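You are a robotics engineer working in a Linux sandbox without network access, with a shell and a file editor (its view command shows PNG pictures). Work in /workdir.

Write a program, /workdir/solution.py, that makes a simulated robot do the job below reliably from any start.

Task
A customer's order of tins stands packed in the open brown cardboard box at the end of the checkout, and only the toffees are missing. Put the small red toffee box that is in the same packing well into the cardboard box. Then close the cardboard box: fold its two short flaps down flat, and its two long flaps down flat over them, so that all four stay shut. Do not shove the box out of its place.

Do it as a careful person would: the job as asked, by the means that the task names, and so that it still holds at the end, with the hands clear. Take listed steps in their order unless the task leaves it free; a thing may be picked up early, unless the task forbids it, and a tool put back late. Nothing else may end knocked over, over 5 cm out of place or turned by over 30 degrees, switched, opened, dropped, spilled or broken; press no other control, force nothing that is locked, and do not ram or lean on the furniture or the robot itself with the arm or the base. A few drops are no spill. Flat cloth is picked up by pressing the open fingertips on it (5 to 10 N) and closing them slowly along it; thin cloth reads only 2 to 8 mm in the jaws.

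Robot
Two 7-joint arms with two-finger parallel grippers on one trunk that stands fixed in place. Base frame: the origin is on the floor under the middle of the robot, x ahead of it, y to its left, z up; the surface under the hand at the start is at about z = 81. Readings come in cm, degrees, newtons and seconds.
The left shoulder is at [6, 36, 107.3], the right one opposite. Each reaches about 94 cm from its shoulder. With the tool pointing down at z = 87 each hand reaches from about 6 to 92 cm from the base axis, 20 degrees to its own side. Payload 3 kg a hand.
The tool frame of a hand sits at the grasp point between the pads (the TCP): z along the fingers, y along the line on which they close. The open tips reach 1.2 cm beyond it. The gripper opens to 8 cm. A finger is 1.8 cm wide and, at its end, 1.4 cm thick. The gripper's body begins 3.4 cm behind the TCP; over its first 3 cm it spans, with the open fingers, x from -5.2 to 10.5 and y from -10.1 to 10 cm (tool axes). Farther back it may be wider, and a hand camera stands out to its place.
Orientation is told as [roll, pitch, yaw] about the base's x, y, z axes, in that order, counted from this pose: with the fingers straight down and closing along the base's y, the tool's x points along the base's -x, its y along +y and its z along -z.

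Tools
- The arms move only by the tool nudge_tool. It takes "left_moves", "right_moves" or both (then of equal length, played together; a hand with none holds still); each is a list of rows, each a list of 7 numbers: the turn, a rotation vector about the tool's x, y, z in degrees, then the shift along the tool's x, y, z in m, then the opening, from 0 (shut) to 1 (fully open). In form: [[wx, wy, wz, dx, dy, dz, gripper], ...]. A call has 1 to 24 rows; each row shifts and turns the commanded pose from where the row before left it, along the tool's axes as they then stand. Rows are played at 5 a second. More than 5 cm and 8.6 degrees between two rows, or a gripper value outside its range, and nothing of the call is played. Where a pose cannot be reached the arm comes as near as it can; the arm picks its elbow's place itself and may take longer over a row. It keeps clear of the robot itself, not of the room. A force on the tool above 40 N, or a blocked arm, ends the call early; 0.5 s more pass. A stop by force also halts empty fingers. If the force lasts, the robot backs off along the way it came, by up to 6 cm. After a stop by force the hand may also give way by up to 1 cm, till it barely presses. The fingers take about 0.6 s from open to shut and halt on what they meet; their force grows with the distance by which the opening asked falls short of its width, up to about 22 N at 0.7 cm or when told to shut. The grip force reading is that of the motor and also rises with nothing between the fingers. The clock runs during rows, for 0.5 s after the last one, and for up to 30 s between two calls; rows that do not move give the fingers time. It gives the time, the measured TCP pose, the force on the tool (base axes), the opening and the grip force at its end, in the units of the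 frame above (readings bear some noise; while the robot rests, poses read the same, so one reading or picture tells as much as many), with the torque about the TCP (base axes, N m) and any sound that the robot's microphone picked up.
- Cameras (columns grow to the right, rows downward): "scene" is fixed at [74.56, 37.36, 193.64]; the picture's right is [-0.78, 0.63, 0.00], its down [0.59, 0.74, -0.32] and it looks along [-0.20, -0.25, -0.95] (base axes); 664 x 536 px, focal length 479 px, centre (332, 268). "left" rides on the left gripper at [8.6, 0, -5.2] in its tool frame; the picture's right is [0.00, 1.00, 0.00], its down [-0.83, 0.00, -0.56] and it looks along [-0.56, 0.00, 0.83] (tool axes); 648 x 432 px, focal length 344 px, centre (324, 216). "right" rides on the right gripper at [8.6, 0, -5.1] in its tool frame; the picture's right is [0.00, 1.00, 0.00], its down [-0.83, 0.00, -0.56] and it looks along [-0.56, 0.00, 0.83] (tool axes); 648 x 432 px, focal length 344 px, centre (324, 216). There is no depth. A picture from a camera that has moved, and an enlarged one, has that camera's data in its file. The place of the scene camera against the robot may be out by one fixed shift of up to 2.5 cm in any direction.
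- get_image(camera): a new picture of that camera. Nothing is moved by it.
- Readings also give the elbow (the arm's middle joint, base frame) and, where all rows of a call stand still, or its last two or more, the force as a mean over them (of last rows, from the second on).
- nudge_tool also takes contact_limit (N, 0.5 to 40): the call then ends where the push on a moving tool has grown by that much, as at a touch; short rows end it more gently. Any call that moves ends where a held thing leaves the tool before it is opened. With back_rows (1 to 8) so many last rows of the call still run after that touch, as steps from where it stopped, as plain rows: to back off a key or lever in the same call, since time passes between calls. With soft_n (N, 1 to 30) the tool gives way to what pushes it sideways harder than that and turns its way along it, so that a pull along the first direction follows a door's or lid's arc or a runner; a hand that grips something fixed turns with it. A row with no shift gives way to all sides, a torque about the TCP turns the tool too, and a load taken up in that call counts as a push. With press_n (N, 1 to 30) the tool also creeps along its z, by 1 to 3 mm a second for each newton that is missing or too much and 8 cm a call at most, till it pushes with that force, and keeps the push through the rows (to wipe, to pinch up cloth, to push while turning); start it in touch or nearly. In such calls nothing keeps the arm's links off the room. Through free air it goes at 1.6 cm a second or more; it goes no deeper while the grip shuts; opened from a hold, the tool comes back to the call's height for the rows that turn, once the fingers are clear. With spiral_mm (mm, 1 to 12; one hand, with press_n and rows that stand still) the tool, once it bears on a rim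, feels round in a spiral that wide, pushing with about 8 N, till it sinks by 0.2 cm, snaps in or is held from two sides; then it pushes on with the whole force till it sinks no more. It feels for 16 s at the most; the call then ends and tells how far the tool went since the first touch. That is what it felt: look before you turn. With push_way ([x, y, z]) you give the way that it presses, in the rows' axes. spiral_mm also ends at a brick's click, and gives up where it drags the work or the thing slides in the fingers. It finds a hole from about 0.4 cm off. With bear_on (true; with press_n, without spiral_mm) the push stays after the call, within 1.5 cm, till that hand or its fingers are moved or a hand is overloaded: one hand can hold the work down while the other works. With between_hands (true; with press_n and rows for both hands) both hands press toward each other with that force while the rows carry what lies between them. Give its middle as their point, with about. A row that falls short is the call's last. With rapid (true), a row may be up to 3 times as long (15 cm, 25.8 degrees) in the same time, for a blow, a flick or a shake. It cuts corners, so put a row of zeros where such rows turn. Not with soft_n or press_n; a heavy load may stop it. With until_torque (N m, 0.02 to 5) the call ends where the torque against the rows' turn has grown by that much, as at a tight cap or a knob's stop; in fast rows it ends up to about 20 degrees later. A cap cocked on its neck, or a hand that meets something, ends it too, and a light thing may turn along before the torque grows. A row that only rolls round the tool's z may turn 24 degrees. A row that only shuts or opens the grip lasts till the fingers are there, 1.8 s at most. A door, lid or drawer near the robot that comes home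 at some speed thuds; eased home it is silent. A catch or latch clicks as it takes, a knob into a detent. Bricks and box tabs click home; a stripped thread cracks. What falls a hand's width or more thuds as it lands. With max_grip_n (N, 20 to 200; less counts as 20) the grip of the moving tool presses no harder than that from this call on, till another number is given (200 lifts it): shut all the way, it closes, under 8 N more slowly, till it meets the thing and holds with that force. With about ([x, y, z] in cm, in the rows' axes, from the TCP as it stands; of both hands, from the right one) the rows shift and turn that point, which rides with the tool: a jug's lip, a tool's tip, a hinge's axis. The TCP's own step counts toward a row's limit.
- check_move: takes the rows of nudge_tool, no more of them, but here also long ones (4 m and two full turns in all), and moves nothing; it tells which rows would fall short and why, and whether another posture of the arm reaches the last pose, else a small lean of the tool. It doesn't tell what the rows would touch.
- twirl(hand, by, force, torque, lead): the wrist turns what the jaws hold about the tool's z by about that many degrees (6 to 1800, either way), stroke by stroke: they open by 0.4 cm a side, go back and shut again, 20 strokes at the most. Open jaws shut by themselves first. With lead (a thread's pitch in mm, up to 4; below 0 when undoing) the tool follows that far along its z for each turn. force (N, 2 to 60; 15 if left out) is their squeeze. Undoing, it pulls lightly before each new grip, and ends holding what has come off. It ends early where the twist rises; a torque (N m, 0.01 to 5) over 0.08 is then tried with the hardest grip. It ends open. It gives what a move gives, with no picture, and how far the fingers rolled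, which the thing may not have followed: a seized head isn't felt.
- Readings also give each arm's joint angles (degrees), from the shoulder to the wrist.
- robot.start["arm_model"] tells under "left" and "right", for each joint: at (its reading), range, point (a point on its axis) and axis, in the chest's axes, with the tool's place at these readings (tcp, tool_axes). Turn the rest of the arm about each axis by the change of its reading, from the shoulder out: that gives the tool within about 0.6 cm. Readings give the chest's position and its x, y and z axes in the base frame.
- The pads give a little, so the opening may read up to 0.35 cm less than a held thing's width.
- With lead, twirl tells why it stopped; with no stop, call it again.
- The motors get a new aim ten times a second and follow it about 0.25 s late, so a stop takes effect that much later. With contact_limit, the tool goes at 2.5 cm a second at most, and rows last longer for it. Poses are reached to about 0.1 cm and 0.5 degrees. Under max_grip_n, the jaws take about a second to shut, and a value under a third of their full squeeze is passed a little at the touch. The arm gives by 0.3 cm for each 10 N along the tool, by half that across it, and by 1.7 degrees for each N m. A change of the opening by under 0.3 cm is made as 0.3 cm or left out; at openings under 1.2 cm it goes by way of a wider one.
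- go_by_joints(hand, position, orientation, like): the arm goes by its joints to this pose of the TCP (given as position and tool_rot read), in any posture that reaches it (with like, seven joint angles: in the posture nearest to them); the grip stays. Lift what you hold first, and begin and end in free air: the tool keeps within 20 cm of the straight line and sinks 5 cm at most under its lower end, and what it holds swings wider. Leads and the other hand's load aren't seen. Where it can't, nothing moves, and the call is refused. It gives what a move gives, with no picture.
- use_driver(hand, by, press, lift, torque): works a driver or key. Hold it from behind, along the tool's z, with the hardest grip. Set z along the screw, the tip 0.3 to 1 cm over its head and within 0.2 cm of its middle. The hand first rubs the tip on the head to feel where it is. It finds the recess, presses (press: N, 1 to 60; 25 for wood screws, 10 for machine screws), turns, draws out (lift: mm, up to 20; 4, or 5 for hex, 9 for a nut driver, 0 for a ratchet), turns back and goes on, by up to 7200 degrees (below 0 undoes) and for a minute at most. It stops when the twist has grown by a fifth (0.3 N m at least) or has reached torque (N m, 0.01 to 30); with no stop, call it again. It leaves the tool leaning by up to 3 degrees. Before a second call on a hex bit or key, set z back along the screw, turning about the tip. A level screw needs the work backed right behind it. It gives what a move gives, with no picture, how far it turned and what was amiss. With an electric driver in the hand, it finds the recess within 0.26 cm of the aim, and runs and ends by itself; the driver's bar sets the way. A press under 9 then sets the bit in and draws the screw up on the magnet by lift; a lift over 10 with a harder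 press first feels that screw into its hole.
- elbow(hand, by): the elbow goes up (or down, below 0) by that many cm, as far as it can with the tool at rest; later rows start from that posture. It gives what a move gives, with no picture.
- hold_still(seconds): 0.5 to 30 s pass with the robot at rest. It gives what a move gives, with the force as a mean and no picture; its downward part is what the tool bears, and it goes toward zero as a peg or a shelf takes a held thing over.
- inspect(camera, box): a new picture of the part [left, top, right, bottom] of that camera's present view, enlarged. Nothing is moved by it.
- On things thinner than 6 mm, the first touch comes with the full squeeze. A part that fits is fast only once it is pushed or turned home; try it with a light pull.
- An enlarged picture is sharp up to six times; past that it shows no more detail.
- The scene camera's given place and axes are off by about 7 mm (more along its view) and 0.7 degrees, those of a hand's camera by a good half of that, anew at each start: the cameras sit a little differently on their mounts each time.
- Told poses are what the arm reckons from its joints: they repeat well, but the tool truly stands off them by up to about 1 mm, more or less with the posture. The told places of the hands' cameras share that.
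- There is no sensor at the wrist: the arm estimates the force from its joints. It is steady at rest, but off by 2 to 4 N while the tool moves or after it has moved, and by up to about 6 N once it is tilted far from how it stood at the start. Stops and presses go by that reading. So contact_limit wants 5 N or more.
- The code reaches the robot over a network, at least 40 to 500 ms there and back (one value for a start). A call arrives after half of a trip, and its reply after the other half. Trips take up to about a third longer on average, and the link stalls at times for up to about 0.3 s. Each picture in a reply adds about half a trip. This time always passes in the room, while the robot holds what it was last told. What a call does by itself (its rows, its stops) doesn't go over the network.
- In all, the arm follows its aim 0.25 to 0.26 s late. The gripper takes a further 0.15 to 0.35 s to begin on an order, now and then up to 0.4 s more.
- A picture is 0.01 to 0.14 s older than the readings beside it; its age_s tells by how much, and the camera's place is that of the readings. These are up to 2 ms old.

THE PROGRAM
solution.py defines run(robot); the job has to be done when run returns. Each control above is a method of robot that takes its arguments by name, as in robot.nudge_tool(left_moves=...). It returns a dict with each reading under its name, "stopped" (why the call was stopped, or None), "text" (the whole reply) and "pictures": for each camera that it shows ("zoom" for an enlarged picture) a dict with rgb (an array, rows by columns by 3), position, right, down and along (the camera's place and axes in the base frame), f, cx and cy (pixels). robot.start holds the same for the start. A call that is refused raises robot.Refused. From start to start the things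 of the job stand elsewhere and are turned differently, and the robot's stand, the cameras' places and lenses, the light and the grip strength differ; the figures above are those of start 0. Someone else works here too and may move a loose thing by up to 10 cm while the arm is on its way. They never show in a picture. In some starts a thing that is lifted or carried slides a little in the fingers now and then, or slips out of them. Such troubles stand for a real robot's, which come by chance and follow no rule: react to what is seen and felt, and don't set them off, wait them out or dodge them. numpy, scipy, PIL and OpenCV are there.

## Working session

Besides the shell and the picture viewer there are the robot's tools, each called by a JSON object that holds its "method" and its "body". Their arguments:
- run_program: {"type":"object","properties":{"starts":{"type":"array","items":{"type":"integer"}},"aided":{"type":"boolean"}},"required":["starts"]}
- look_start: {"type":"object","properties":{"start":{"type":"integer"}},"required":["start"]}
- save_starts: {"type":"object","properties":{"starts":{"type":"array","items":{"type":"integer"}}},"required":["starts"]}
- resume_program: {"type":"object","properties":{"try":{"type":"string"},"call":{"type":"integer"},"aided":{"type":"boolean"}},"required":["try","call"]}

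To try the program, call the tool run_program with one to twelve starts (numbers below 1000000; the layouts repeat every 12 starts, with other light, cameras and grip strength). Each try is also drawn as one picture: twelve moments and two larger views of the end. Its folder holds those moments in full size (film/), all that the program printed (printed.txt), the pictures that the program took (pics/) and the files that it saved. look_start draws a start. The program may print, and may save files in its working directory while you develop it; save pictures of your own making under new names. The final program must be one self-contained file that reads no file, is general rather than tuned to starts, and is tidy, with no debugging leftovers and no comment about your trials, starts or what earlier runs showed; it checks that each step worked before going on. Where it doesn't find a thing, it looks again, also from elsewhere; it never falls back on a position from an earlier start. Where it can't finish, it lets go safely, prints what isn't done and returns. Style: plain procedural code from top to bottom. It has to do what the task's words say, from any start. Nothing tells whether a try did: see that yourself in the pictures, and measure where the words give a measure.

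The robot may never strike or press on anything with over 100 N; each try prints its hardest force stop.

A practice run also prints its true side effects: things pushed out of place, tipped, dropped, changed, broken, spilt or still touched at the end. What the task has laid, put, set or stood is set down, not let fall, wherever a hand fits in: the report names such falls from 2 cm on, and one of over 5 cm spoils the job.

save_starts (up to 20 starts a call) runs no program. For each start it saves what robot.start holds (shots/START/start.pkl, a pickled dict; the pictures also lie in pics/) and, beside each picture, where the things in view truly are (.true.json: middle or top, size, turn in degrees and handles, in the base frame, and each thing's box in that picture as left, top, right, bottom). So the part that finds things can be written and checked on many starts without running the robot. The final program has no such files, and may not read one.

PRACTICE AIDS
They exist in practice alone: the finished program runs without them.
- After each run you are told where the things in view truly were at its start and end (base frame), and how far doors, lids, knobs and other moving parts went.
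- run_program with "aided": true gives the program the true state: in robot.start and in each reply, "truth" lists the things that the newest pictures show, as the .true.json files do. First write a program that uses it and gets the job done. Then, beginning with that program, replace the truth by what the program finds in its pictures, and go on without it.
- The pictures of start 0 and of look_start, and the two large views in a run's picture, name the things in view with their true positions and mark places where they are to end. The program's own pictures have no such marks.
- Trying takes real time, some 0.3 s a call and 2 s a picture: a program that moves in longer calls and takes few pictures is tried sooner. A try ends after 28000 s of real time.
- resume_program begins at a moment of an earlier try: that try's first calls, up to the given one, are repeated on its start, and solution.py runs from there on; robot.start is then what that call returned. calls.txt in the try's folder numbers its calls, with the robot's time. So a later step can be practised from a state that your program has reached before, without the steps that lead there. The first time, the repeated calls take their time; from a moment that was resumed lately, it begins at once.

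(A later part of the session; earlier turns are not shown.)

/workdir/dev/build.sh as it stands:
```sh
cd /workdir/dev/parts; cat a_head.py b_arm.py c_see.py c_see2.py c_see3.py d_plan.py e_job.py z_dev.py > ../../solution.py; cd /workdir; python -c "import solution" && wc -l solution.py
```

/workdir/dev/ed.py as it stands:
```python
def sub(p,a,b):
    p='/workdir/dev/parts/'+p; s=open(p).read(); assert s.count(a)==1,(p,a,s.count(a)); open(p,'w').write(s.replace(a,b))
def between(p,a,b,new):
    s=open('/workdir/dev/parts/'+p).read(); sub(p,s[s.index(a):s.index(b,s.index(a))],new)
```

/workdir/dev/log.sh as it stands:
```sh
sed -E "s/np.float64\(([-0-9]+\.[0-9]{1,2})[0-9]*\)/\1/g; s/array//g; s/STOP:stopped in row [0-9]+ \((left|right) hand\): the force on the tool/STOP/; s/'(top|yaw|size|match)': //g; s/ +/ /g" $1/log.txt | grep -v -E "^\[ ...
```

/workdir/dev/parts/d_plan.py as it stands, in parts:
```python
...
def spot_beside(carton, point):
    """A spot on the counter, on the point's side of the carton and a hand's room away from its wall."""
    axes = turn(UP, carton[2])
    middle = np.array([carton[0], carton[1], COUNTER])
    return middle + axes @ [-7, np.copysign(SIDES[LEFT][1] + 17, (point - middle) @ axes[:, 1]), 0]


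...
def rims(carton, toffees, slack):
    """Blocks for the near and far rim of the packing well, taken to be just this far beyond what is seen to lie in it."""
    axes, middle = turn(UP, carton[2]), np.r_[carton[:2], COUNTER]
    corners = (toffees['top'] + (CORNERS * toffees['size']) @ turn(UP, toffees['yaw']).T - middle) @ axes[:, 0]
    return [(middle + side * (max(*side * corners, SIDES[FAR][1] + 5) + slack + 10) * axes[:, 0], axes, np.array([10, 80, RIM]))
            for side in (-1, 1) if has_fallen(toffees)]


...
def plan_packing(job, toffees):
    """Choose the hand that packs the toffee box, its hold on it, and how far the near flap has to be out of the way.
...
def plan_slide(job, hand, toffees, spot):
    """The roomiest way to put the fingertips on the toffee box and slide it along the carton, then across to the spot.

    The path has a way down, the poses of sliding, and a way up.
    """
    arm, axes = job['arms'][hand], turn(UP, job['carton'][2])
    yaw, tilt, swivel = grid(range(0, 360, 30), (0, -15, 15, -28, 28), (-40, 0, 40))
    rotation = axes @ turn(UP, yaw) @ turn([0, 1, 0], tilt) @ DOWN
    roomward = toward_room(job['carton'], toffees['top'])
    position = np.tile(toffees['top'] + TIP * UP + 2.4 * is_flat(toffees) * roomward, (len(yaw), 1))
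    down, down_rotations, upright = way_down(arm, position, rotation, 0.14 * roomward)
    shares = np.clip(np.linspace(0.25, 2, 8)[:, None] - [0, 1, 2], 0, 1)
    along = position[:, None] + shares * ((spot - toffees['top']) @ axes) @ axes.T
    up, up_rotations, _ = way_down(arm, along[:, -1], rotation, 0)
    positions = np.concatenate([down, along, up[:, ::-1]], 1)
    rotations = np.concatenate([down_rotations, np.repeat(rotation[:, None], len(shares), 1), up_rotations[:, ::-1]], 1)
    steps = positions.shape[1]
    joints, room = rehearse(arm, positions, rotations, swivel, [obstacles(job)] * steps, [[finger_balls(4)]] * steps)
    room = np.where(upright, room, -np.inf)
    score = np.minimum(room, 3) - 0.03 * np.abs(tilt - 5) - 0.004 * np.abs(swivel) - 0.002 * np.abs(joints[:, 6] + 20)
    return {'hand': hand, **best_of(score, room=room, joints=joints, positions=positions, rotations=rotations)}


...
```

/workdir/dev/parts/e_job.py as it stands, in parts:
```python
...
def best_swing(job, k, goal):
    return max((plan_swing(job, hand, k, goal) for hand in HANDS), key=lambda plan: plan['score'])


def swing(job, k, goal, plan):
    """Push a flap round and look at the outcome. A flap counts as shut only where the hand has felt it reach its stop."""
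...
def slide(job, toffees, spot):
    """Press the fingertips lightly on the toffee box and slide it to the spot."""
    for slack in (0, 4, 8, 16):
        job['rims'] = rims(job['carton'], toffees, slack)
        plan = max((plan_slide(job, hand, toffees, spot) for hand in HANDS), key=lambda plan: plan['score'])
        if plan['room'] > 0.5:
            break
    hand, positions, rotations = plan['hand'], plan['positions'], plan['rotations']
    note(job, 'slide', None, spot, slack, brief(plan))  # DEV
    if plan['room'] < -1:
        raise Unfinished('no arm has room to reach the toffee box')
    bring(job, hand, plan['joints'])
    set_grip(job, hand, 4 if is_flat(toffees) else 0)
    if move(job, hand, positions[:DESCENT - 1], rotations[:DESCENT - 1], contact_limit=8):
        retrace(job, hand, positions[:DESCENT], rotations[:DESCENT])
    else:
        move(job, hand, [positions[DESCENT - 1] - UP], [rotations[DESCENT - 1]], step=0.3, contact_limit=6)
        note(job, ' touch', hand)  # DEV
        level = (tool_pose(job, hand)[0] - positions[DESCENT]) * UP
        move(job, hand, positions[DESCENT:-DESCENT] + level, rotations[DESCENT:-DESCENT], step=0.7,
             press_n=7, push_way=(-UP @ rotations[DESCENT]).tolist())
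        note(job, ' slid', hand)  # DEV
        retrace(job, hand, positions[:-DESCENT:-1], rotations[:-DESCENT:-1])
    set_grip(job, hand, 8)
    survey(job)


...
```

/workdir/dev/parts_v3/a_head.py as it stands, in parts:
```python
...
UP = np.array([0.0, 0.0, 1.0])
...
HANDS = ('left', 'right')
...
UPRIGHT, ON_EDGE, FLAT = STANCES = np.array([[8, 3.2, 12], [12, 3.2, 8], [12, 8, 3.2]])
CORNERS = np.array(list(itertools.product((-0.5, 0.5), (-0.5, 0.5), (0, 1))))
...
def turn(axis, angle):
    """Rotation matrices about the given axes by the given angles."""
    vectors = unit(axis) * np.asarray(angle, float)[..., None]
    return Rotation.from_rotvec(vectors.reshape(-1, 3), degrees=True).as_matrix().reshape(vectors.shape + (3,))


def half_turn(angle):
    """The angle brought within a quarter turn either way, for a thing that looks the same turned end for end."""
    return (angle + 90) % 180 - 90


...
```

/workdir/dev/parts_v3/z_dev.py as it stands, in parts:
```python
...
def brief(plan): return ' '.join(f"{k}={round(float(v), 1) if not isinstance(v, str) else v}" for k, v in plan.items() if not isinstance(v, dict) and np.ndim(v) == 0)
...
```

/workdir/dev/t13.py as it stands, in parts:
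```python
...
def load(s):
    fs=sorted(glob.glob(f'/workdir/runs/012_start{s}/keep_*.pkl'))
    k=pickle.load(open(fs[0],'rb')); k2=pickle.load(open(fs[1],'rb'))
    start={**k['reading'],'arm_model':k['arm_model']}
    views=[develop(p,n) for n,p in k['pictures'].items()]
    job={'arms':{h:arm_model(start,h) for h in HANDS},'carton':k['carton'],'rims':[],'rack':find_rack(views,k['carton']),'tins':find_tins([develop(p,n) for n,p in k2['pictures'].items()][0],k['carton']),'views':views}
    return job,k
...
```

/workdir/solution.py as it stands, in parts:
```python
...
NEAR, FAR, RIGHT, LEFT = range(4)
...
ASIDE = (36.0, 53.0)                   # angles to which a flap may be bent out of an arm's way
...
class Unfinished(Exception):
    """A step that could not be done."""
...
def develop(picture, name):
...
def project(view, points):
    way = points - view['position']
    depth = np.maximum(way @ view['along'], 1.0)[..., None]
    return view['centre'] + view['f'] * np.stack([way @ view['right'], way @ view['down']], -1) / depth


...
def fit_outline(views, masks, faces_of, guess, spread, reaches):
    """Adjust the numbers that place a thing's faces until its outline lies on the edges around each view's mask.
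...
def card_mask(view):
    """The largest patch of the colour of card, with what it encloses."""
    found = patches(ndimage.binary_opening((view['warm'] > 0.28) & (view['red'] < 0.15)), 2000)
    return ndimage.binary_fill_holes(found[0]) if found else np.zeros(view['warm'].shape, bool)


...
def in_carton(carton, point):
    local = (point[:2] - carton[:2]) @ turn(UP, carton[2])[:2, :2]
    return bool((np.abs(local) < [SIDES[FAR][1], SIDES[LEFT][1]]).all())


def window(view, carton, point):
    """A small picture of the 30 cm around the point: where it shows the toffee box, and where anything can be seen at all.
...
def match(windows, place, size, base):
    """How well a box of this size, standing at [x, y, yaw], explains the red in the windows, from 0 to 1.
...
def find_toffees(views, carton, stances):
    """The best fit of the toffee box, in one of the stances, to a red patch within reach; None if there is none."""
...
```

View /workdir/dev/a.png

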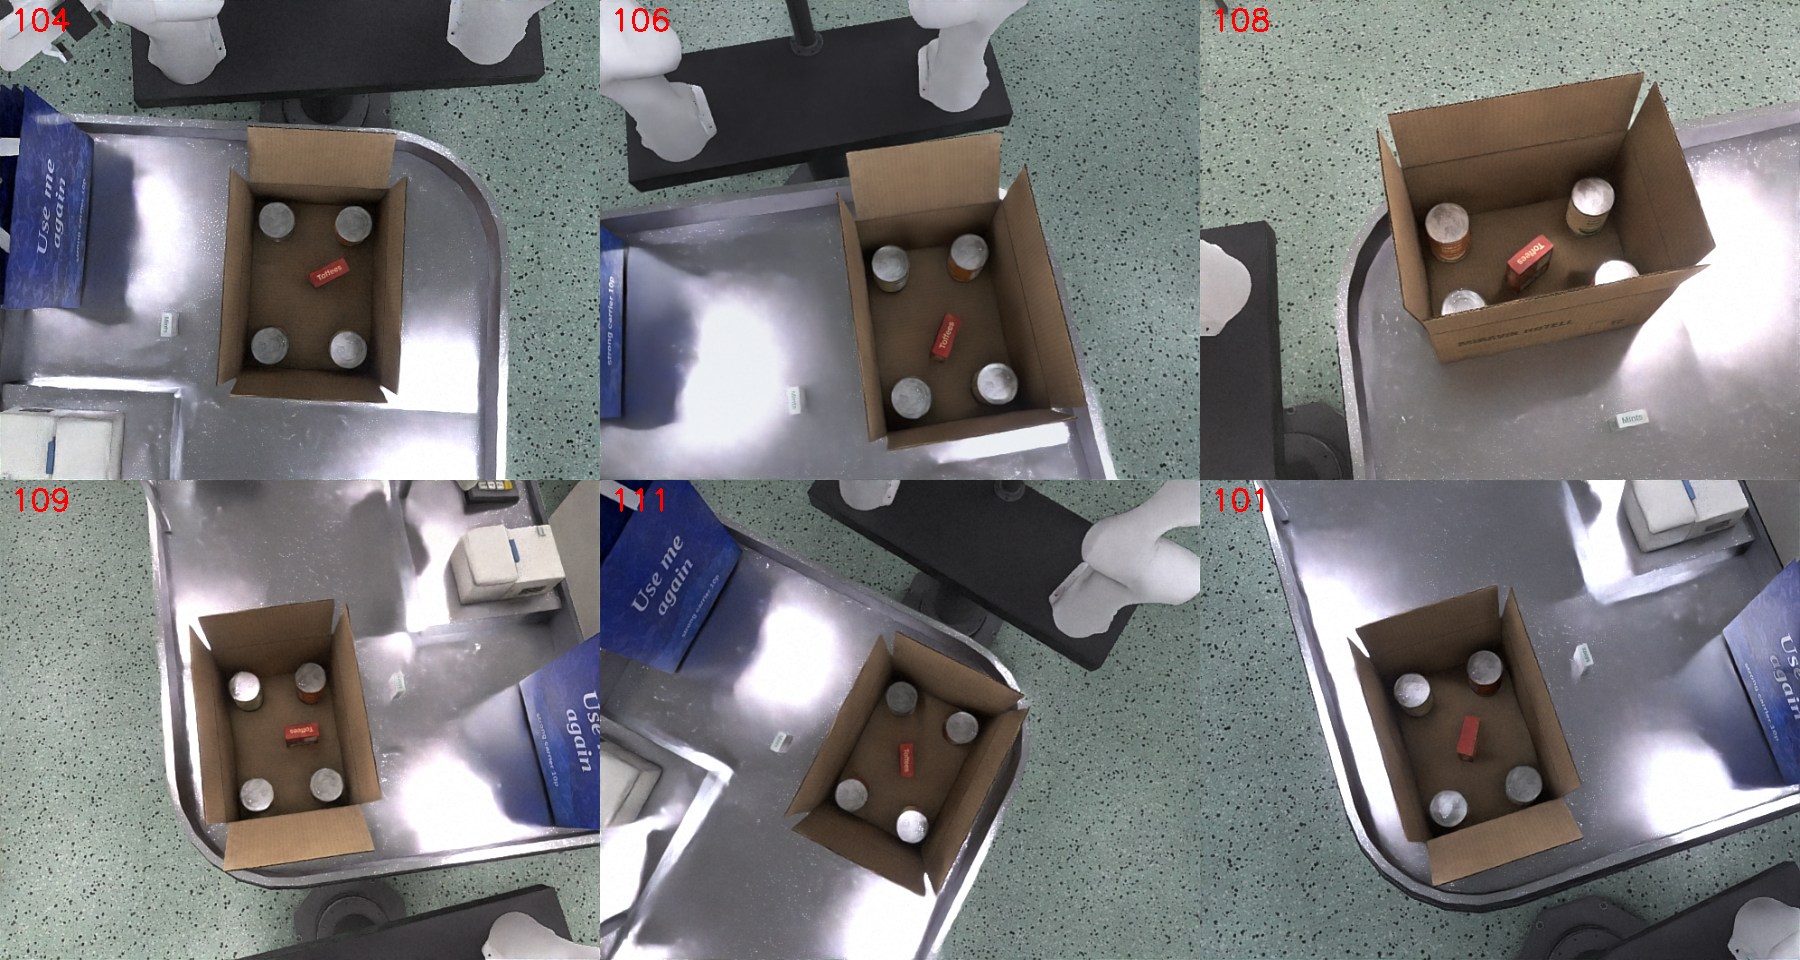

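```bash
cd /workdir; grep -H " posture" runs/*/log.txt | sed -E 's/ +/ /g; s/F\[[^]]*\]//; s/\| C\[[^]]*\]//; s/T\[[^]]*\] y[^ ]* t[^ ]*//' | cut -c6-200; echo; grep -h " refused" runs/034*/log.txt runs/032*/log.txt runs/029*/log.txt | sed -E 's/ +/ /g; s/F\[[^]]*\]//; s/\| C\[[^]]*\]//; s/T\[[^]]*\] y[^ ]* t[^ ]*//' | cut -c1-200 | head -40; grep -H " near .*None" runs/*/log.txt | cut -c1-200
```

```text
012_start50/log.txt:[20] posture l [ 60.3 -22.8 133. ]  w8.0 [ 60.2 35.7 -25.2 44.9 17.3 64.8 -182.9] [ 34.2 35.6 26.2 45.1 -20. 65.1 -171.5]
029_start50/log.txt:[16] posture l [ 60.3 -22.8 133. ]  w8.0 [ 60.4 35.2 -25.3 45.6 17.1 64.5 -182.9] [ 34.3 35.6 26.1 45. -19.8 65.3 -171.5]
029_start54/log.txt:[131] posture r [ 51.3 -51.5 147.1]  w7.97 STOP:stopped (right hand): the force on the tool passed its limit [ 23.2 20.6 -43.2 59.4 -0.4 100.9 73.1] [ 14.1 -8.2 -30.9 68.8 2.5
032_start54/log.txt:[298] posture l [ 57.4 8.1 139.1]  w3.13  [ 14.7 4.7 3.9 71.3 28.7 94.2 -38.6] [ 3.7 4.9 15.9 71.4 27.7 93.9 -38.1]
032_start61/log.txt:[208] posture l [ 53.3 17.7 144.2]  w8.0 [ 5.3 -10.8 -3.7 90.4 54.5 94.6 9.4] [-99.5 -41.8 54.7 88.1 100.6 132.7 2.3]
034_start101/log.txt:[298] posture l [ 56.4 16.1 144.2]  w7.97 [ 4.1 -4.7 -1.3 83.9 55. 93.9 10.4] [-99.9 -34.7 64.3 81.9 94.8 123.6 3.9]
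034_start101/log.txt:[300] posture r [ 56.5 -4. 145.1]  w7.85 [ -2.1 -1.8 18.5 82.7 57.9 80.6 -73.8] [ 11.6 -1.6 5.2 82.5 57.3 80.3 -73.4]

[136] refused l [ 31.9 37.6 148.7]  w8.0 2 [ -3.6 -40.3 -4.5 94.2 9.3 110.7 -41.6] [ 13. 38.7 0.3 44.8 -0.3 54. -80.9]
[325] refused l [ 56.4 16.1 144.2]  w3.15 2 [-99.1 -34.4 64. 82.1 94. 123. 3.5] [ 24.8 28. 0. 45.5 -0. 89.6 -11.5]
[395] refused l [ 32. 37.6 148.7]  w8.0 2 [ -3.6 -39.9 -4.5 93.9 9.5 111.1 -41.1] [ 21. 39.6 0.4 45.2 -0.3 49.1 -75.2]
[156] refused r [ 32. -37.5 148.7]  w8.0 2 [ -3.7 -40.2 -4.4 94.2 9.6 110.7 -41.1] [ 16.9 39.7 -0.6 45.1 0.5 49.2 110.1]
[52] refused l [ 60.8 -17.1 133. ]  w3.12 2 [ 53.2 33.5 -18.8 42.4 13.6 77.8 -186.9] [ 14.2 25.9 2.1 44.1 12.5 108.9 43.5]
[52] refused l [ 60.8 -17.1 133. ]  w3.12 1 [ 53.2 33.5 -18.8 42.4 13.6 77.8 -186.9] [ 33.7 29.7 -8.4 43.3 13. 93.3 -71.7]
[52] refused l [ 60.8 -17.1 133. ]  w3.12 0 [ 53.2 33.5 -18.8 42.4 13.6 77.8 -186.9] [ 43.5 31.6 -13.6 42.8 13.3 85.6 -129.3]
[58] refused l [ 64.1 -9.2 132.3]  w3.12 0 [ 51.2 32.4 -28.6 44.1 22.5 85.7 -132.3] [ 33.7 29.7 -8.4 43.3 13. 93.3 -71.7]
[61] refused l [ 66. -1.2 132.1]  w3.12 1 [ 45.4 32.4 -32.3 42.3 27.4 95.5 -75.9] [ 14.2 25.9 2.1 44.1 12.5 108.9 43.5]
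[48] refused l [ 54.2 -15.2 132.9]  w3.15 2 [ 51.4 28.6 0.2 44.5 -16.3 92.9 -50.7] [ 11.1 26.3 2.4 44.3 13.9 106.9 50.5]
[48] refused l [ 54.2 -15.2 132.9]  w3.15 1 [ 51.4 28.6 0.2 44.5 -16.3 92.9 -50.7] [31.3 27.4 1.3 44.4 -1.2 99.9 -0.1]
[52] refused l [ 63.4 0.4 132.2]  w3.15 1 [ 32.1 28. -0.1 43.4 -0.5 100.5 -0.2] [ 11.1 26.3 2.4 44.3 13.9 106.9 50.5]
[265] refused l [ 32. 37.6 148.7]  w7.99 2 [ -3.4 -40. -4.5 93.9 9.3 111. -41.2] [ -6.1 -17.4 9.7 97. 57.9 92.9 10.4]
[295] refused l [ 49.4 13.9 144.3]  w3.13 2 [ -3.8 -17.2 7.8 96.9 57.3 92.6 10.4] [ 33.2 26.6 -0. 45.6 0. 95.7 -87.7]
[188] refused l [ 31.9 37.6 148.7]  w8.01 2 [ -3.4 -40.2 -4.6 94.1 9.4 110.7 -41.4] [ -4.1 -14.5 11.7 94.5 57.2 89.3 12.4]
[202] refused l [ 32. 37.6 148.7]  w8.01 2 [ -3.5 -40.1 -4.6 94. 9.4 110.9 -41.4] [ -0.7 -13.5 12.6 93.9 56.4 85.6 14.6]
[170] refused l [ 32. 37.6 148.7]  w7.99 2 [ -3.5 -40.3 -4.6 94.3 9.4 110.6 -41.4] [ 0.8 -23.6 -6.3 104.9 51.9 81.3 4. ]
[199] refused l [ 52.1 26.5 144.2]  w3.13 2 [ 0.5 -23.7 -6. 104.9 52. 81.3 3.7] [ 6.9 24.3 0.6 44.7 3.4 114.7 -169.2]
[337] refused l [ 31.9 37.6 148.7]  w8.0 2 [ -3.5 -40.2 -4.4 94.1 9.1 110.8 -41.4] [ -0.4 -15. 11.9 95.3 56.6 86. 14.3]
[235] refused l [ 32. 37.6 148.7]  w8.0 2 [ -3.1 -40.2 -4.6 94.1 9.2 110.8 -41. ] [ 4.3 0.6 1. 78. 54.7 92.3 12.3]
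[299] refused l [ 31.9 37.6 148.7]  w7.99
[329] refused l [ 53.3 17.8 144.2]  w3.12
[250] refused l [ 58.8 -24. 133. ]  w3.16
[250] refused l [ 58.8 -24. 133. ]  w3.16
[206] refused l [ 61.6 -7.5 132.9]  w3.15
[31] refused l [ 31.9 37.6 148.8]  w8.01
[242] refused l [ 32. 37.6 148.7]  w8.0
[273] refused l [ 58.8 13.7 144.2]  w3.12
[276] refused l [ 65.3 7. 137.3]  w3.12 
runs/029_start50/log.txt:[199]  near l [ 58.7 -21.  100.2] F[-0.6 -0.4 -0.2] w8.0 None
```

```bash
cd /workdir; grep -h -E "swing|set down|^\[[0-9]+\] pack" runs/034*/log.txt | sed -E 's/^\[[0-9]+\] +//' | awk '{print}' | sort | awk '{k=$1" "$2" "$3; match($0,/room=[-0-9.inf]+/); r=substr($0,RSTART+5,RLENGTH-5); if ($1=="set") k="set"; if($1=="pack") k="pack"; a[k]=a[k]" "r} END{for(k in a) print k":"a[k]}'; grep -h "survey" runs/034*/log.txt | awk '{print $NF}' | sort -n | head -8 | tr '\n' ' '; grep -h " travel" runs/034*/log.txt | awk '{print $(NF-1), $NF}' | sort | uniq -c
```

```text
swing 2 36.0: 3.1
swing 0 -90.0: 2.2 2.5 2.6 2.2 2.2 2.2 2.2 2.2 2.2 2.2 2.6 2.7
swing 0 36.0: 1.0 3.1 2.9 3.0 3.1 3.1 3.1
swing 1 -90.0: 1.2 1.5 1.6 1.8 1.8 2.0 1.9 2.1 2.2 1.2 2.0 2.1
swing 0 53.0: 3.1
swing 2 -90.0: 1.4 1.5 1.6 2.1 1.8 1.9 2.2 2.5 2.1 2.2 2.4 2.3
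pack: 2.4 2.9 3.0 3.1 3.1 2.7 3.0 3.0 2.9 2.5 2.7 2.8 2.6 2.8 2.9 2.8 2.8 2.8 2.9 3.0 3.1 -inf -inf -inf
swing 3 -90.0: 2.7 2.7 2.7 2.8 2.8 2.8 2.8 2.8 2.8 2.8 2.8 2.8
set: 2.5 2.6 2.7 2.8 2.8 2.8 2.9 3.0 3.0 3.0 3.1 3.2
0.81 0.81 0.82 0.82 0.83 0.85 0.85 0.87      11 2 4.0
```

```bash
cd /workdir; python - <<'E'
import re,glob,numpy as np
n=0
for f in sorted(glob.glob('runs/*/log.txt')):
    T=[];C=[]
    for l in open(f):
        if ' grip ' in l or 'touch' in l: break
        m=re.search(r' T\[([^]]*)\]',l)
        if m: T.append((np.array(m.group(1).split(','),float),l[:30]))
        m=re.search(r'C\[([^]]*)\]',l)
        if m: C.append(np.array(m.group(1).split(),float))
    n+=1
    if T and max(np.linalg.norm(t[0]-T[0][0]) for t in T)>1: print(f,[(t[0].tolist(),t[1]) for t in T])
    if C and max(np.linalg.norm(c[:2]-C[0][:2]) for c in C)>0.5: print(f,'carton',C[0],C[-1])
print(n)
for f in sorted(glob.glob('runs/034*/log.txt')):
    print(f[5:18],sum(' near ' in l for l in open(f)),end='; ')
E
bash dev/log.sh runs/032_start67 | tail -12; bash dev/log.sh runs/032_start50 | sed -n 8,24p
```

```text
runs/016_start45/log.txt [([58.0, -29.0, 82.6], '[76]   stop r [ 57.9 -28.9  85'), ([57.7, -27.9, 82.6], '[84]   stop r [ 57.8 -28.   85'), ([58.0, -28.9, 82.6], '[93]   stop r [ 58.  -28.8  85')]
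runs/019_start45/log.txt [([63.5, -29.1, 82.6], '[106] survey | C[72.7  1.  -4.'), ([63.9, -30.6, 82.6], '[145]   stop r [ 63.  -30.5  8')]
runs/020_start45/log.txt [([63.5, -28.3, 82.6], '[142]   stop r [ 63.9 -28.4  8'), ([63.6, -29.1, 82.6], '[151]   stop r [ 63.9 -29.   8'), ([63.8, -28.4, 82.6], '[160]   stop r [ 63.9 -28.5  8'), ([63.8, -29.0, 82.6], '[169]   stop r [ 64.  -29.1  8'), ([63.9, -27.7, 82.6], '[180]   stop r [ 64.3 -28.   8'), ([64.1, -28.6, 82.6], '[190]   stop r [ 64.3 -28.5  8'), ([64.2, -27.5, 82.6], '[200]   stop r [ 64.4 -27.7  8')]
runs/024_start45/log.txt [([63.5, -29.1, 82.6], '[106] survey | C[72.7  1.  -4.'), ([63.7, -30.5, 82.6], '[145]  wedge r [ 63.1 -30.5  8'), ([63.9, -29.2, 82.7], '[154]  wedge r [ 63.  -29.3  8'), ([63.9, -29.8, 82.6], '[164]  wedge r [ 63.  -30.3  8'), ([63.9, -29.2, 82.8], '[173]  wedge r [ 63.  -29.3  8')]
runs/027_start45/log.txt [([63.5, -29.1, 82.6], '[106] survey | C[72.7  1.  -4.'), ([63.7, -30.5, 82.6], '[159]  wedge r [ 63.1 -30.4  8'), ([63.9, -29.3, 82.6], '[183]  wedge r [ 63.  -29.3  8')]
65
034_start100/ 1; 034_start101/ 2; 034_start102/ 1; 034_start103/ 1; 034_start104/ 1; 034_start105/ 1; 034_start106/ 1; 034_start107/ 1; 034_start108/ 1; 034_start109/ 1; 034_start110/ 1; 034_start111/ 1; [29] arc r [ 34.6 -2.2 114.8] F[-0.1 -0.9 0.2] w8.01 | C[64.3 -4.4 -4. 36.5 5. 6. 4. ] [-0.1 -0. 0.1]
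[34] toffees {([ 43.3, -30.5, 93. ]), 114.95, ([ 8. , 3.2, 12. ]), 0.88}
[34] pack hand=right aside=36.7 room=3.2 score=2.6 0 hand=right score=3.0 room=6.6 cant=0.0
[52] near r [ 43.2 -31.6 103. ] F[-0.4 -0.3 -0.5] w8.01 {([ 43.2, -31.1, 93. ]), 120.06, ([ 8. , 3.2, 12. ]), 0.85}
[63] grip r [ 43.2 -31. 91.1] F[-0.5 -0.5 -0.1] w3.15 T[43.0, -30.6, 87.0] y120.0 t0
[65] up r [ 43.2 -31. 94.1] F[-1.7 -1. -2.7] w3.15 T[42.9, -30.6, 90.0] y121.0 t1
[70] lifted r [ 43.2 -32.6 133. ] F[ 0.4 -1. -2.1] w3.15 T[43.0, -32.1, 128.9] y115.0 t0
[77] DROPPED r [ 43.2 -32.7 129.9] F[0.5 0.4 0.6] w7.98 T[35.3, -19.0, 85.0] y-152.0 t90
[85] first look {([ 35., -18., 89.]), -66.70, ([12. , 3.2, 8. ]), 0.73}
[91] toffees {([ 34.9, -19. , 89. ]), 116.12, ([12. , 3.2, 8. ]), 0.73}
[91] pack room=-inf None 
[91] slide [ 55.5 -34.4 81. ] 16 hand=right score=-3.1 room=-2.3
[48] lifted l [ 60.8 -17.2 133. ] F[-0.7 -0.5 -0.2] w0.0
[56] first look {([ 75.9, -16.9, 84.2]), 184.12, ([12. , 8. , 3.2]), 0.84}
[62] toffees {([ 74.8, -17.1, 84.2]), 184.97, ([12. , 8. , 3.2]), 0.84}
[62] pack room=-inf None 
[62] slide [ 56.5 -16.1 81. ] 0 hand=right score=2.8 room=5.6
[89] stop r [ 74.8 -17.3 87.9] F[ 1.2 -0.4 1.4] w4.0 STOP changed
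[89] touch r [ 74.8 -17.3 87.9] F[ 1.2 -0.4 1.4] w4.0 STOP changed
[97] slid r [ 56.3 -16.1 85.4] F[0.1 3.9 5.7] w3.98 T[60.2, -17.2, 82.6] y-81.0 t90
[107] first look {([ 62.4, -16.9, 84.2]), 12.49, ([12. , 8. , 3.2]), 0.69}
[113] toffees {([ 60.7, -17.1, 84.2]), 8.35, ([12. , 8. , 3.2]), 0.74}
[113] pack room=-inf None 
[113] slide [ 56.5 -16. 81. ] 0 hand=right score=2.8 room=5.7
[142] touch r [ 60.7 -16.7 85.5] F[-0.5 0.7 2.8] w4.0 STOP change
[145] slid r [ 56.6 -15.7 85.4] F[ 1.2 -2.5 6.7] w4.0 T[56.1, -16.2, 82.6] y-81.0 t90
[156] first look {([ 56.8, -15.8, 84.2]), 182.30, ([12. , 8. , 3.2]), 0.67}
[162] toffees {([ 56.7, -16.1, 84.2]), 188.19, ([12. , 8. , 3.2]), 0.74}
[162] pack hand=left aside=6.7 room=2.5 score=2.4 18 hand=right score=3.0 room=3.7 cant=0.0
```

```bash
cd /workdir; nproc; cat > dev/t24.py <<'E'
import sys; sys.path.insert(0,'/workdir/dev')
from t13 import *
from multiprocessing import Pool
def one(s):
    job,k=load(s); c=job['carton']; t=k['toffee']; A=turn(UP,c[2]); out=[]
    loc0=(np.array(t['centre'])-np.r_[c[:2],0])@A
    for a in range(0,360,45):
        for d in (10,8,6,4,2):
            top=np.r_[t['centre'][:2],93]+A@turn(UP,a)@[d,0,0]
            cs=(top+(CORNERS*UPRIGHT)@turn(UP,t['yaw']).T-np.r_[c[:2],0])@A
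            if cs[:,1].max()<-15.9 and cs[:,0].min()>-31: break
        tf={'top':top,'yaw':t['yaw'],'size':UPRIGHT}
        t0=time.process_time(); p=plan_packing(job,tf)
        out.append(f"({cs[:,0].mean():.0f},{cs[:,1].mean():.0f}){p['room']:.1f}")
    return f"{s} {loc0[:2]} yaw {half_turn(t['yaw']-c[2]):.0f}: "+' '.join(out)
if __name__=='__main__':
    with Pool(2) as p:
        for l in p.imap(one,range(48,60)): print(l,flush=True)
E
time python dev/t24.py
```

```text
2
48 [ -5.  -25.1] yaw -29: (5,-25)2.5 (1,-19)-inf (-5,-21)-inf (-11,-19)-inf (-15,-25)2.8 (-12,-32)2.8 (-5,-35)2.8 (2,-32)2.8
49 [ -5.8 -25.2] yaw -10: (4,-25)2.4 (-0,-20)-inf (-6,-19)-inf (-11,-20)-inf (-16,-25)3.0 (-13,-32)3.2 (-6,-35)3.4 (1,-32)2.4
50 [ -2.5 -34. ] yaw -39: (7,-34)2.7 (5,-27)2.1 (-3,-24)2.7 (-10,-27)2.7 (-13,-34)2.7 (-10,-41)2.7 (-3,-44)2.7 (5,-41)1.0
51 [-15.9 -29.4] yaw 74: (-6,-29)2.5 (-9,-22)3.1 (-16,-21)3.1 (-23,-22)2.3 (-26,-29)2.5 (-23,-37)2.5 (-16,-39)2.1 (-9,-37)2.5
52 [ -6.7 -39. ] yaw 5: (3,-39)2.7 (0,-32)3.2 (-7,-29)3.0 (-14,-32)3.0 (-17,-39)3.0 (-14,-46)3.0 (-7,-49)3.2 (0,-46)0.3
53 [-19.9 -22.1] yaw 75: (-10,-22)2.9 (-19,-21)2.6 (-20,-20)2.0 (-21,-21)2.9 (-28,-22)3.0 (-27,-29)3.2 (-20,-32)3.2 (-13,-29)3.2
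54 [ -7.7 -34.7] yaw -77: (2,-35)3.0 (-1,-28)2.6 (-8,-25)2.6 (-15,-28)3.0 (-18,-35)3.0 (-15,-42)3.0 (-8,-45)2.6 (-1,-42)3.0
55 [-19.1 -27.4] yaw -56: (-9,-27)3.0 (-12,-20)1.6 (-19,-21)2.7 (-26,-20)2.3 (-27,-27)2.4 (-26,-35)2.4 (-19,-37)3.0 (-12,-35)3.0
56 [-18.7 -22.3] yaw 48: (-9,-22)1.3 (-17,-21)2.9 (-19,-20)2.6 (-20,-21)2.5 (-27,-22)3.0 (-26,-29)2.8 (-19,-32)2.8 (-12,-29)2.5
57 [ -5.5 -22.6] yaw -67: (5,-23)2.0 (-4,-21)2.2 (-5,-21)2.0 (-7,-21)2.3 (-15,-23)2.8 (-13,-30)3.2 (-5,-33)3.2 (2,-30)3.2
58 [-16.4 -33.4] yaw -49: (-6,-33)3.1 (-9,-26)2.9 (-16,-23)3.2 (-23,-26)3.1 (-26,-33)3.1 (-23,-40)3.1 (-16,-43)3.1 (-9,-40)3.1
59 [-15.9 -28.8] yaw -75: (-6,-29)2.7 (-9,-22)-0.1 (-16,-21)-0.1 (-23,-22)2.2 (-26,-29)2.2 (-23,-36)2.2 (-16,-39)2.2 (-9,-36)2.2
real	2m6.512s
user	4m3.928s
sys	0m0.145s
```

```bash
cd /workdir; PYTHONPATH=dev python - <<'E'
from ed import *
sub('d_plan.py','''    """The roomiest way to put the fingertips on the toffee box and slide it along the carton, then across to the spot.

    The path has a way down, the poses of sliding, and a way up.
''','''    """The roomiest way to put the fingertips on the toffee box and slide it to the spot.

    The path has a way down, two legs of sliding with their corner on the robot's side, and a way up.
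''')
sub('d_plan.py','''    shares = np.clip(np.linspace(0.25, 2, 8)[:, None] - [0, 1, 2], 0, 1)
    along = position[:, None] + shares * ((spot - toffees['top']) @ axes) @ axes.T
''','''    legs = (spot - toffees['top']) @ axes
    shares = np.clip(np.linspace(0.25, 2, 8)[:, None] - [legs[0] > 0, legs[0] <= 0, 2], 0, 1)
    along = position[:, None] + shares * legs @ axes.T
''')
E
bash dev/build.sh; cat > dev/t21.py <<'E'
import sys; sys.path.insert(0,'/workdir/dev')
from t13 import *
from multiprocessing import Pool
def one(s):
    job,k=load(s); out=[]; c=job['carton']; t=k['toffee']
    p=plan_packing(job,{'top':np.r_[t['centre'][:2],93],'yaw':t['yaw'],'size':UPRIGHT})
    out.append(f"{s} {brief(p)} rack {job['rack'][0][0]}")
    for x,ys in ((-27,(5,-5,-16,-25,-35,-45)),(-18,(-18.5,-25,-35,-45)),(-5,(-18.5,-45)),(12,(-18.5,-45))):
        row=[]
        for y in ys:
            tf={'top':np.r_[c[:2],84.2]+turn(UP,c[2])@[x,y,0],'yaw':c[2]+(90 if x<-25 else 0),'size':FLAT}
            spot=spot_beside(c,tf['top'])
            for near in (p['aside'],0):
              c[3]=near
              for slack in (0,4,8,16):
                job['rims']=rims(c,tf,slack)
                q=max((plan_slide(job,h,tf,spot) for h in HANDS),key=lambda p:p['score'])
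                if q['room']>0.5: break
              if q['room']>0.5: break
            row.append(f"y{y:5.1f}:{q['room']:4.1f}{q['hand'][0]}{slack:<2d}{'U' if near==0 else ' '}")
        out.append(f"   x={x:3d} "+' '.join(row))
    return '\n'.join(out)
if __name__=='__main__':
    with Pool(2) as p:
        for l in p.imap(one,[48,51,53,55,56,59]): print(l,flush=True)
E
time python dev/t21.py
```

```text
1184 solution.py
48 hand=left aside=7.0 room=2.8 score=2.7 rack [ 57.9 -46.6 102. ]
   x=-27 y  5.0: 1.3l8   y -5.0: 1.3r8   y-16.0: 2.3r4   y-25.0: 2.8r0   y-35.0: 2.8r0   y-45.0: 2.7r0  
   x=-18 y-18.5: 2.2r4   y-25.0: 2.9r0   y-35.0: 2.9r0   y-45.0: 2.7r0  
   x= -5 y-18.5: 3.1r0   y-45.0: 3.8r0  
   x= 12 y-18.5: 3.1r0   y-45.0: 3.3r0  
51 hand=left aside=7.0 room=2.5 score=2.4 rack [ 63.  -52.8 102. ]
   x=-27 y  5.0: 1.3l8   y -5.0: 1.3r8   y-16.0: 2.3r4   y-25.0: 2.8r0   y-35.0: 2.8r0   y-45.0: 2.7r0  
   x=-18 y-18.5: 1.6r4   y-25.0: 2.9r0   y-35.0: 2.9r0   y-45.0: 2.7r0  
   x= -5 y-18.5: 2.9r0   y-45.0: 3.0r0  
   x= 12 y-18.5: 3.1r0   y-45.0: 3.1r0  
53 hand=left aside=36.0 room=3.0 score=2.6 rack [ 50.6 -58.6 102. ]
   x=-27 y  5.0: 1.6l8 U y -5.0: 1.6r8 U y-16.0: 2.2r8   y-25.0: 2.8r0   y-35.0: 2.7r0   y-45.0: 2.7r0  
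   x=-18 y-18.5: 1.0r4   y-25.0: 2.7r0   y-35.0: 2.8r0   y-45.0: 2.7r0  
   x= -5 y-18.5: 2.9r0   y-45.0: 3.8r0  
   x= 12 y-18.5: 1.7r0   y-45.0: 3.0r0  
55 hand=right aside=36.0 room=3.0 score=2.6 rack [ 50.3 -60.8 102. ]
   x=-27 y  5.0: 1.6l8 U y -5.0: 0.2l16U y-16.0: 0.3r16U y-25.0: 2.5r0   y-35.0: 1.1r0   y-45.0:-0.5r16U
   x=-18 y-18.5: 1.5r8   y-25.0: 2.2r0   y-35.0: 2.2r0   y-45.0: 0.7r0  
   x= -5 y-18.5: 0.6r0   y-45.0: 1.3r0  
   x= 12 y-18.5: 1.0r0   y-45.0: 1.3r0  
56 hand=right aside=36.0 room=2.3 score=2.0 rack [ 46.2 -64.  102. ]
   x=-27 y  5.0: 1.6l8 U y -5.0:-2.0r16U y-16.0: 0.3r16U y-25.0: 2.0r0   y-35.0: 0.6r0   y-45.0:-2.9r16U
   x=-18 y-18.5: 1.0r4   y-25.0: 1.4r0   y-35.0: 2.2r0   y-45.0: 0.6r4  
   x= -5 y-18.5:-1.0r16U y-45.0: 0.7r0  
   x= 12 y-18.5: 0.1r16U y-45.0: 0.6r0  
59 hand=left aside=7.0 room=2.7 score=2.6 rack [ 60.  -48.9 102. ]
   x=-27 y  5.0: 1.3l8   y -5.0: 1.3r8   y-16.0: 2.3r4   y-25.0: 2.8r0   y-35.0: 2.8r0   y-45.0: 2.7r0  
   x=-18 y-18.5: 2.2r4   y-25.0: 2.9r0   y-35.0: 2.9r0   y-45.0: 2.7r0  
   x= -5 y-18.5: 2.9r0   y-45.0: 3.8r0  
   x= 12 y-18.5: 2.4r0   y-45.0: 3.8r0  
real	0m56.300s
user	1m46.037s
sys	0m0.142s
```

```bash
cd /workdir; PYTHONPATH=dev python - <<'E'
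from ed import *
sub('e_job.py','''    if plan['room'] < -1:
        raise Unfinished('no arm has room to reach the toffee box')
''','''    if plan['room'] < 0.5 and job['carton'][3 + NEAR] > ASIDE[0] - 8:
        swing(job, NEAR, 0, best_swing(job, NEAR, 0))
        return
    if plan['room'] < -1:
        raise Unfinished('no arm has room to reach the toffee box')
''')
sub('e_job.py','''slide it to the spot."""''','''slide it to the spot, unless the near flap has to be righted first."""''')
E
bash dev/build.sh; python - <<'E'
import pickle,glob,numpy as np,sys
import solution as S
np.set_printoptions(precision=1,suppress=True)
for s in range(48,60):
    k=pickle.load(open(sorted(glob.glob(f'runs/012_start{s}/keep_*.pkl'))[-1],'rb')); c=k['carton']
    print(s,[(n,((np.array(t['centre'])-np.r_[c[:2],0])@S.turn(S.UP,c[2])).round(0).tolist()) for n,t in k['truth'].items() if 'flap' not in n and 'carrier' not in n and 'cardboard' not in n and 'toffee' not in n and 'centre' in t])
E
```

```text
1187 solution.py
48 [('mint box', [10.0, -30.0, 85.0]), ('soup tin', [13.0, 8.0, 87.0]), ('bean tin', [-13.0, 8.0, 87.0])]
49 [('bean tin', [13.0, -8.0, 87.0]), ('soup tin', [13.0, 8.0, 87.0]), ('mint box', [10.0, -30.0, 85.0])]
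50 [('mint box', [10.0, -30.0, 85.0]), ('soup tin', [13.0, 8.0, 87.0]), ('bean tin', [-13.0, 8.0, 87.0])]
51 [('soup tin', [-13.0, -8.0, 87.0]), ('mint box', [10.0, -30.0, 85.0]), ('bean tin', [-13.0, 8.0, 87.0])]
52 [('soup tin', [13.0, 8.0, 87.0]), ('bean tin', [13.0, -8.0, 87.0]), ('mint box', [10.0, -30.0, 85.0])]
53 [('bean tin', [13.0, -8.0, 87.0]), ('soup tin', [13.0, 8.0, 87.0]), ('mint box', [10.0, -30.0, 85.0])]
54 [('soup tin', [13.0, 8.0, 87.0]), ('bean tin', [13.0, -8.0, 87.0]), ('mint box', [10.0, -30.0, 85.0]), ('lane eight printer lid', [36.0, -47.0, 98.0])]
55 [('bean tin', [13.0, -8.0, 87.0]), ('soup tin', [13.0, 8.0, 87.0]), ('mint box', [10.0, -30.0, 85.0])]
56 [('soup tin', [13.0, 8.0, 87.0]), ('bean tin', [13.0, -8.0, 87.0]), ('mint box', [10.0, -30.0, 85.0])]
57 [('soup tin', [13.0, 8.0, 87.0]), ('bean tin', [13.0, -8.0, 87.0]), ('mint box', [10.0, -30.0, 85.0]), ('lane eight printer lid', [30.0, -50.0, 98.0])]
58 [('bean tin', [-13.0, 8.0, 87.0]), ('soup tin', [13.0, 8.0, 87.0]), ('mint box', [10.0, -30.0, 85.0])]
59 [('soup tin', [13.0, 8.0, 87.0]), ('mint box', [10.0, -30.0, 85.0]), ('bean tin', [-13.0, 8.0, 87.0])]
```

```bash
cd /workdir; cat > dev/t25.py <<'E'
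import pickle,glob,sys,numpy as np
sys.path.insert(0,'/workdir')
import solution as S
from multiprocessing import Pool
def one(d):
    k=pickle.load(open(d+'/keep_01_survey.pkl','rb')); k2=pickle.load(open(d+'/keep_02_peer.pkl','rb')); c=k2['estimate']
    views=[S.develop(p,n) for n,p in k['pictures'].items()]
    c2,shifts,share=S.fit_outline(views,[S.card_mask(v) for v in views],S.carton_faces,c,[5,5,10,10,10,10,10],(10,6,4))
    views=[{**v,'position':v['position']+s} for v,s in zip(views,shifts)]
    out=[]
    for vs in (views,views+[S.develop(p,n) for n,p in k2['pictures'].items()]):
        F=[]; orig=S.fit_toffees
        def spy(*a):
            F.append(orig(*a)); return F[-1]
        S.fit_toffees=spy; best=S.find_toffees(vs,c2,S.STANCES); S.fit_toffees=orig
        ins=[f['match'] for f in F if S.in_carton(c2,f['top'])]
        oth=[f['match'] for f in F if not S.in_carton(c2,f['top']) and np.linalg.norm((f['top']-best['top'])[:2])>12]
        out.append(np.round([best['match'],max(ins,default=0),max(oth,default=0)],2).tolist())
    return d[5:],out
if __name__=='__main__':
    with Pool(2) as p:
        for l in p.imap(one,sorted(glob.glob('runs/03[24]_*')+glob.glob('runs/012_*'))): print(*l,flush=True)
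E
time python dev/t25.py
```

```text
012_start48 [[0.93, 0.16, 0.15], [0.93, 0.09, 0.07]]
012_start49 [[0.89, 0.26, 0.0], [0.89, 0.17, 0.0]]
012_start50 [[0.81, 0.0, 0.0], [0.65, 0.0, 0.0]]
012_start51 [[0.88, 0.0, 0.0], [0.87, 0.06, 0.0]]
012_start52 [[0.82, 0.0, 0.0], [0.68, 0.0, 0.0]]
012_start53 [[0.84, 0.0, 0.0], [0.84, 0.0, 0.0]]
012_start54 [[0.8, 0.0, 0.0], [0.64, 0.0, 0.0]]
012_start55 [[0.89, 0.0, 0.0], [0.89, 0.0, 0.0]]
012_start56 [[0.91, 0.0, 0.0], [0.91, 0.0, 0.0]]
012_start57 [[0.88, 0.0, 0.0], [0.88, 0.0, 0.0]]
012_start58 [[0.79, 0.0, 0.0], [0.8, 0.0, 0.0]]
012_start59 [[0.88, 0.0, 0.0], [0.88, 0.0, 0.0]]
032_start50 [[0.81, 0.0, 0.0], [0.65, 0.0, 0.0]]
032_start54 [[0.78, 0.0, 0.0], [0.63, 0.0, 0.0]]
032_start55 [[0.88, 0.0, 0.0], [0.88, 0.0, 0.0]]
032_start56 [[0.9, 0.0, 0.42], [0.9, 0.0, 0.42]]
032_start60 [[0.91, 0.18, 0.07], [0.91, 0.1, 0.05]]
032_start61 [[0.85, 0.0, 0.0], [0.85, 0.0, 0.0]]
032_start63 [[0.7, 0.0, 0.0], [0.71, 0.0, 0.0]]
032_start65 [[0.85, 0.0, 0.0], [0.85, 0.0, 0.0]]
032_start66 [[0.86, 0.23, 0.28], [0.66, 0.12, 0.12]]
032_start67 [[0.89, 0.0, 0.0], [0.89, 0.0, 0.0]]
032_start68 [[0.94, 0.0, 0.0], [0.94, 0.0, 0.0]]
032_start69 [[0.9, 0.0, 0.0], [0.86, 0.04, 0.0]]multiprocessing.pool.RemoteTraceback: 
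"""
Traceback (most recent call last):
  File "/workdir/dev/t25.py", line 17, in one
    oth=[f['match'] for f in F if not S.in_carton(c2,f['top']) and np.linalg.norm((f['top']-best['top'])[:2])>12]
                                                                                            ~~~~^^^^^^^
TypeError: 'NoneType' object is not subscriptable
"""

The above exception was the direct cause of the following exception:

Traceback (most recent call last):
  File "/workdir/dev/t25.py", line 22, in <module>
    for l in p.imap(one,sorted(glob.glob('runs/03[24]_*')+glob.glob('runs/012_*'))): print(*l,flush=True)
             ~~~~~~^^^^^^^^^^^^^^^^^^^^^^^^^^^^^^^^^^^^^^^^^^^^^^^^^^^^^^^^^^^^^^^^
TypeError: 'NoneType' object is not subscriptable

real	0m12.265s
user	0m23.899s
sys	0m0.219s
```

```bash
cd /workdir; cat > dev/t26.py <<'E'
import pickle,glob,sys,numpy as np,cv2
sys.path.insert(0,'/workdir')
import solution as S
d='runs/034_start100'
k=pickle.load(open(d+'/keep_01_survey.pkl','rb')); k2=pickle.load(open(d+'/keep_02_peer.pkl','rb')); c=k2['estimate']
P=list(k['pictures'].items())+list(k2['pictures'].items())
views=[S.develop(p,n) for n,p in P]
top=np.array([61.4,-20.3,93]); T=[];W=[]
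for v,(n,p) in zip(views,P):
    im=p['rgb'][:,:,::-1].copy()
    for q in S.project(v,top-12*S.UP+(S.CORNERS*S.UPRIGHT)@S.turn(S.UP,-179).T): cv2.circle(im,tuple(np.int32(q)),2,(0,255,0),-1)
    T.append(cv2.copyMakeBorder(im,0,720-im.shape[0] if im.shape[0]<720 else 0,0,900-im.shape[1] if im.shape[1]<900 else 0,0)[:560,:700])
    w=S.window(v,c,top-4*S.UP); T[-1][-192:,-192:]=cv2.resize(np.uint8(np.dstack([w['known'],w['known']*0,w['red']])*255),(192,192))
    print(n,w['strength'],S.match([w],[61.4,-20.3,-179],S.UPRIGHT,81))
cv2.imwrite('dev/a.png',np.vstack([np.hstack(T[:2]),np.hstack(T[2:])]))
E
python dev/t26.py; bash dev/log.sh runs/034_start100 | head -8
```

```text
scene 1 0.5696658455871529
left 1 0.7240131836767276
right 1 0.586459123579931
left 0 0.0
[11] toffees {([ 61.5, -20.4, 93. ]), 179.09, ([ 8. , 3.2, 12. ]), 0.65}
[11] pack hand=left aside=36.0 room=3.0 score=2.6 0 hand=left score=3.0 room=4.4 cant=0.0
[11] swing 0 36.0 hand=left score=0.9 room=1.0
[36] arc l [ 41.3 20.1 114.8] F[0.5 0.3 0. ] w8.0 [-0. 0.1 0. ]
[40] toffees {([ 61.6, -20.7, 93. ]), -3.30, ([ 8. , 3.2, 12. ]), 0.69}
[40] pack hand=left aside=36.5 room=3.0 score=2.6 0 hand=left score=3.0 room=4.2 cant=0.0
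[57] near l [ 61.7 -19.1 103. ] F[ 0.6 -1.3 0. ] w8.0 {([ 61.2, -20.6, 93. ]), -0.09, ([ 8. , 3.2, 12. ]), 0.86}
[68] grip l [ 61.2 -20.5 90.9] F[1. 0.6 0.5] w3.16
```

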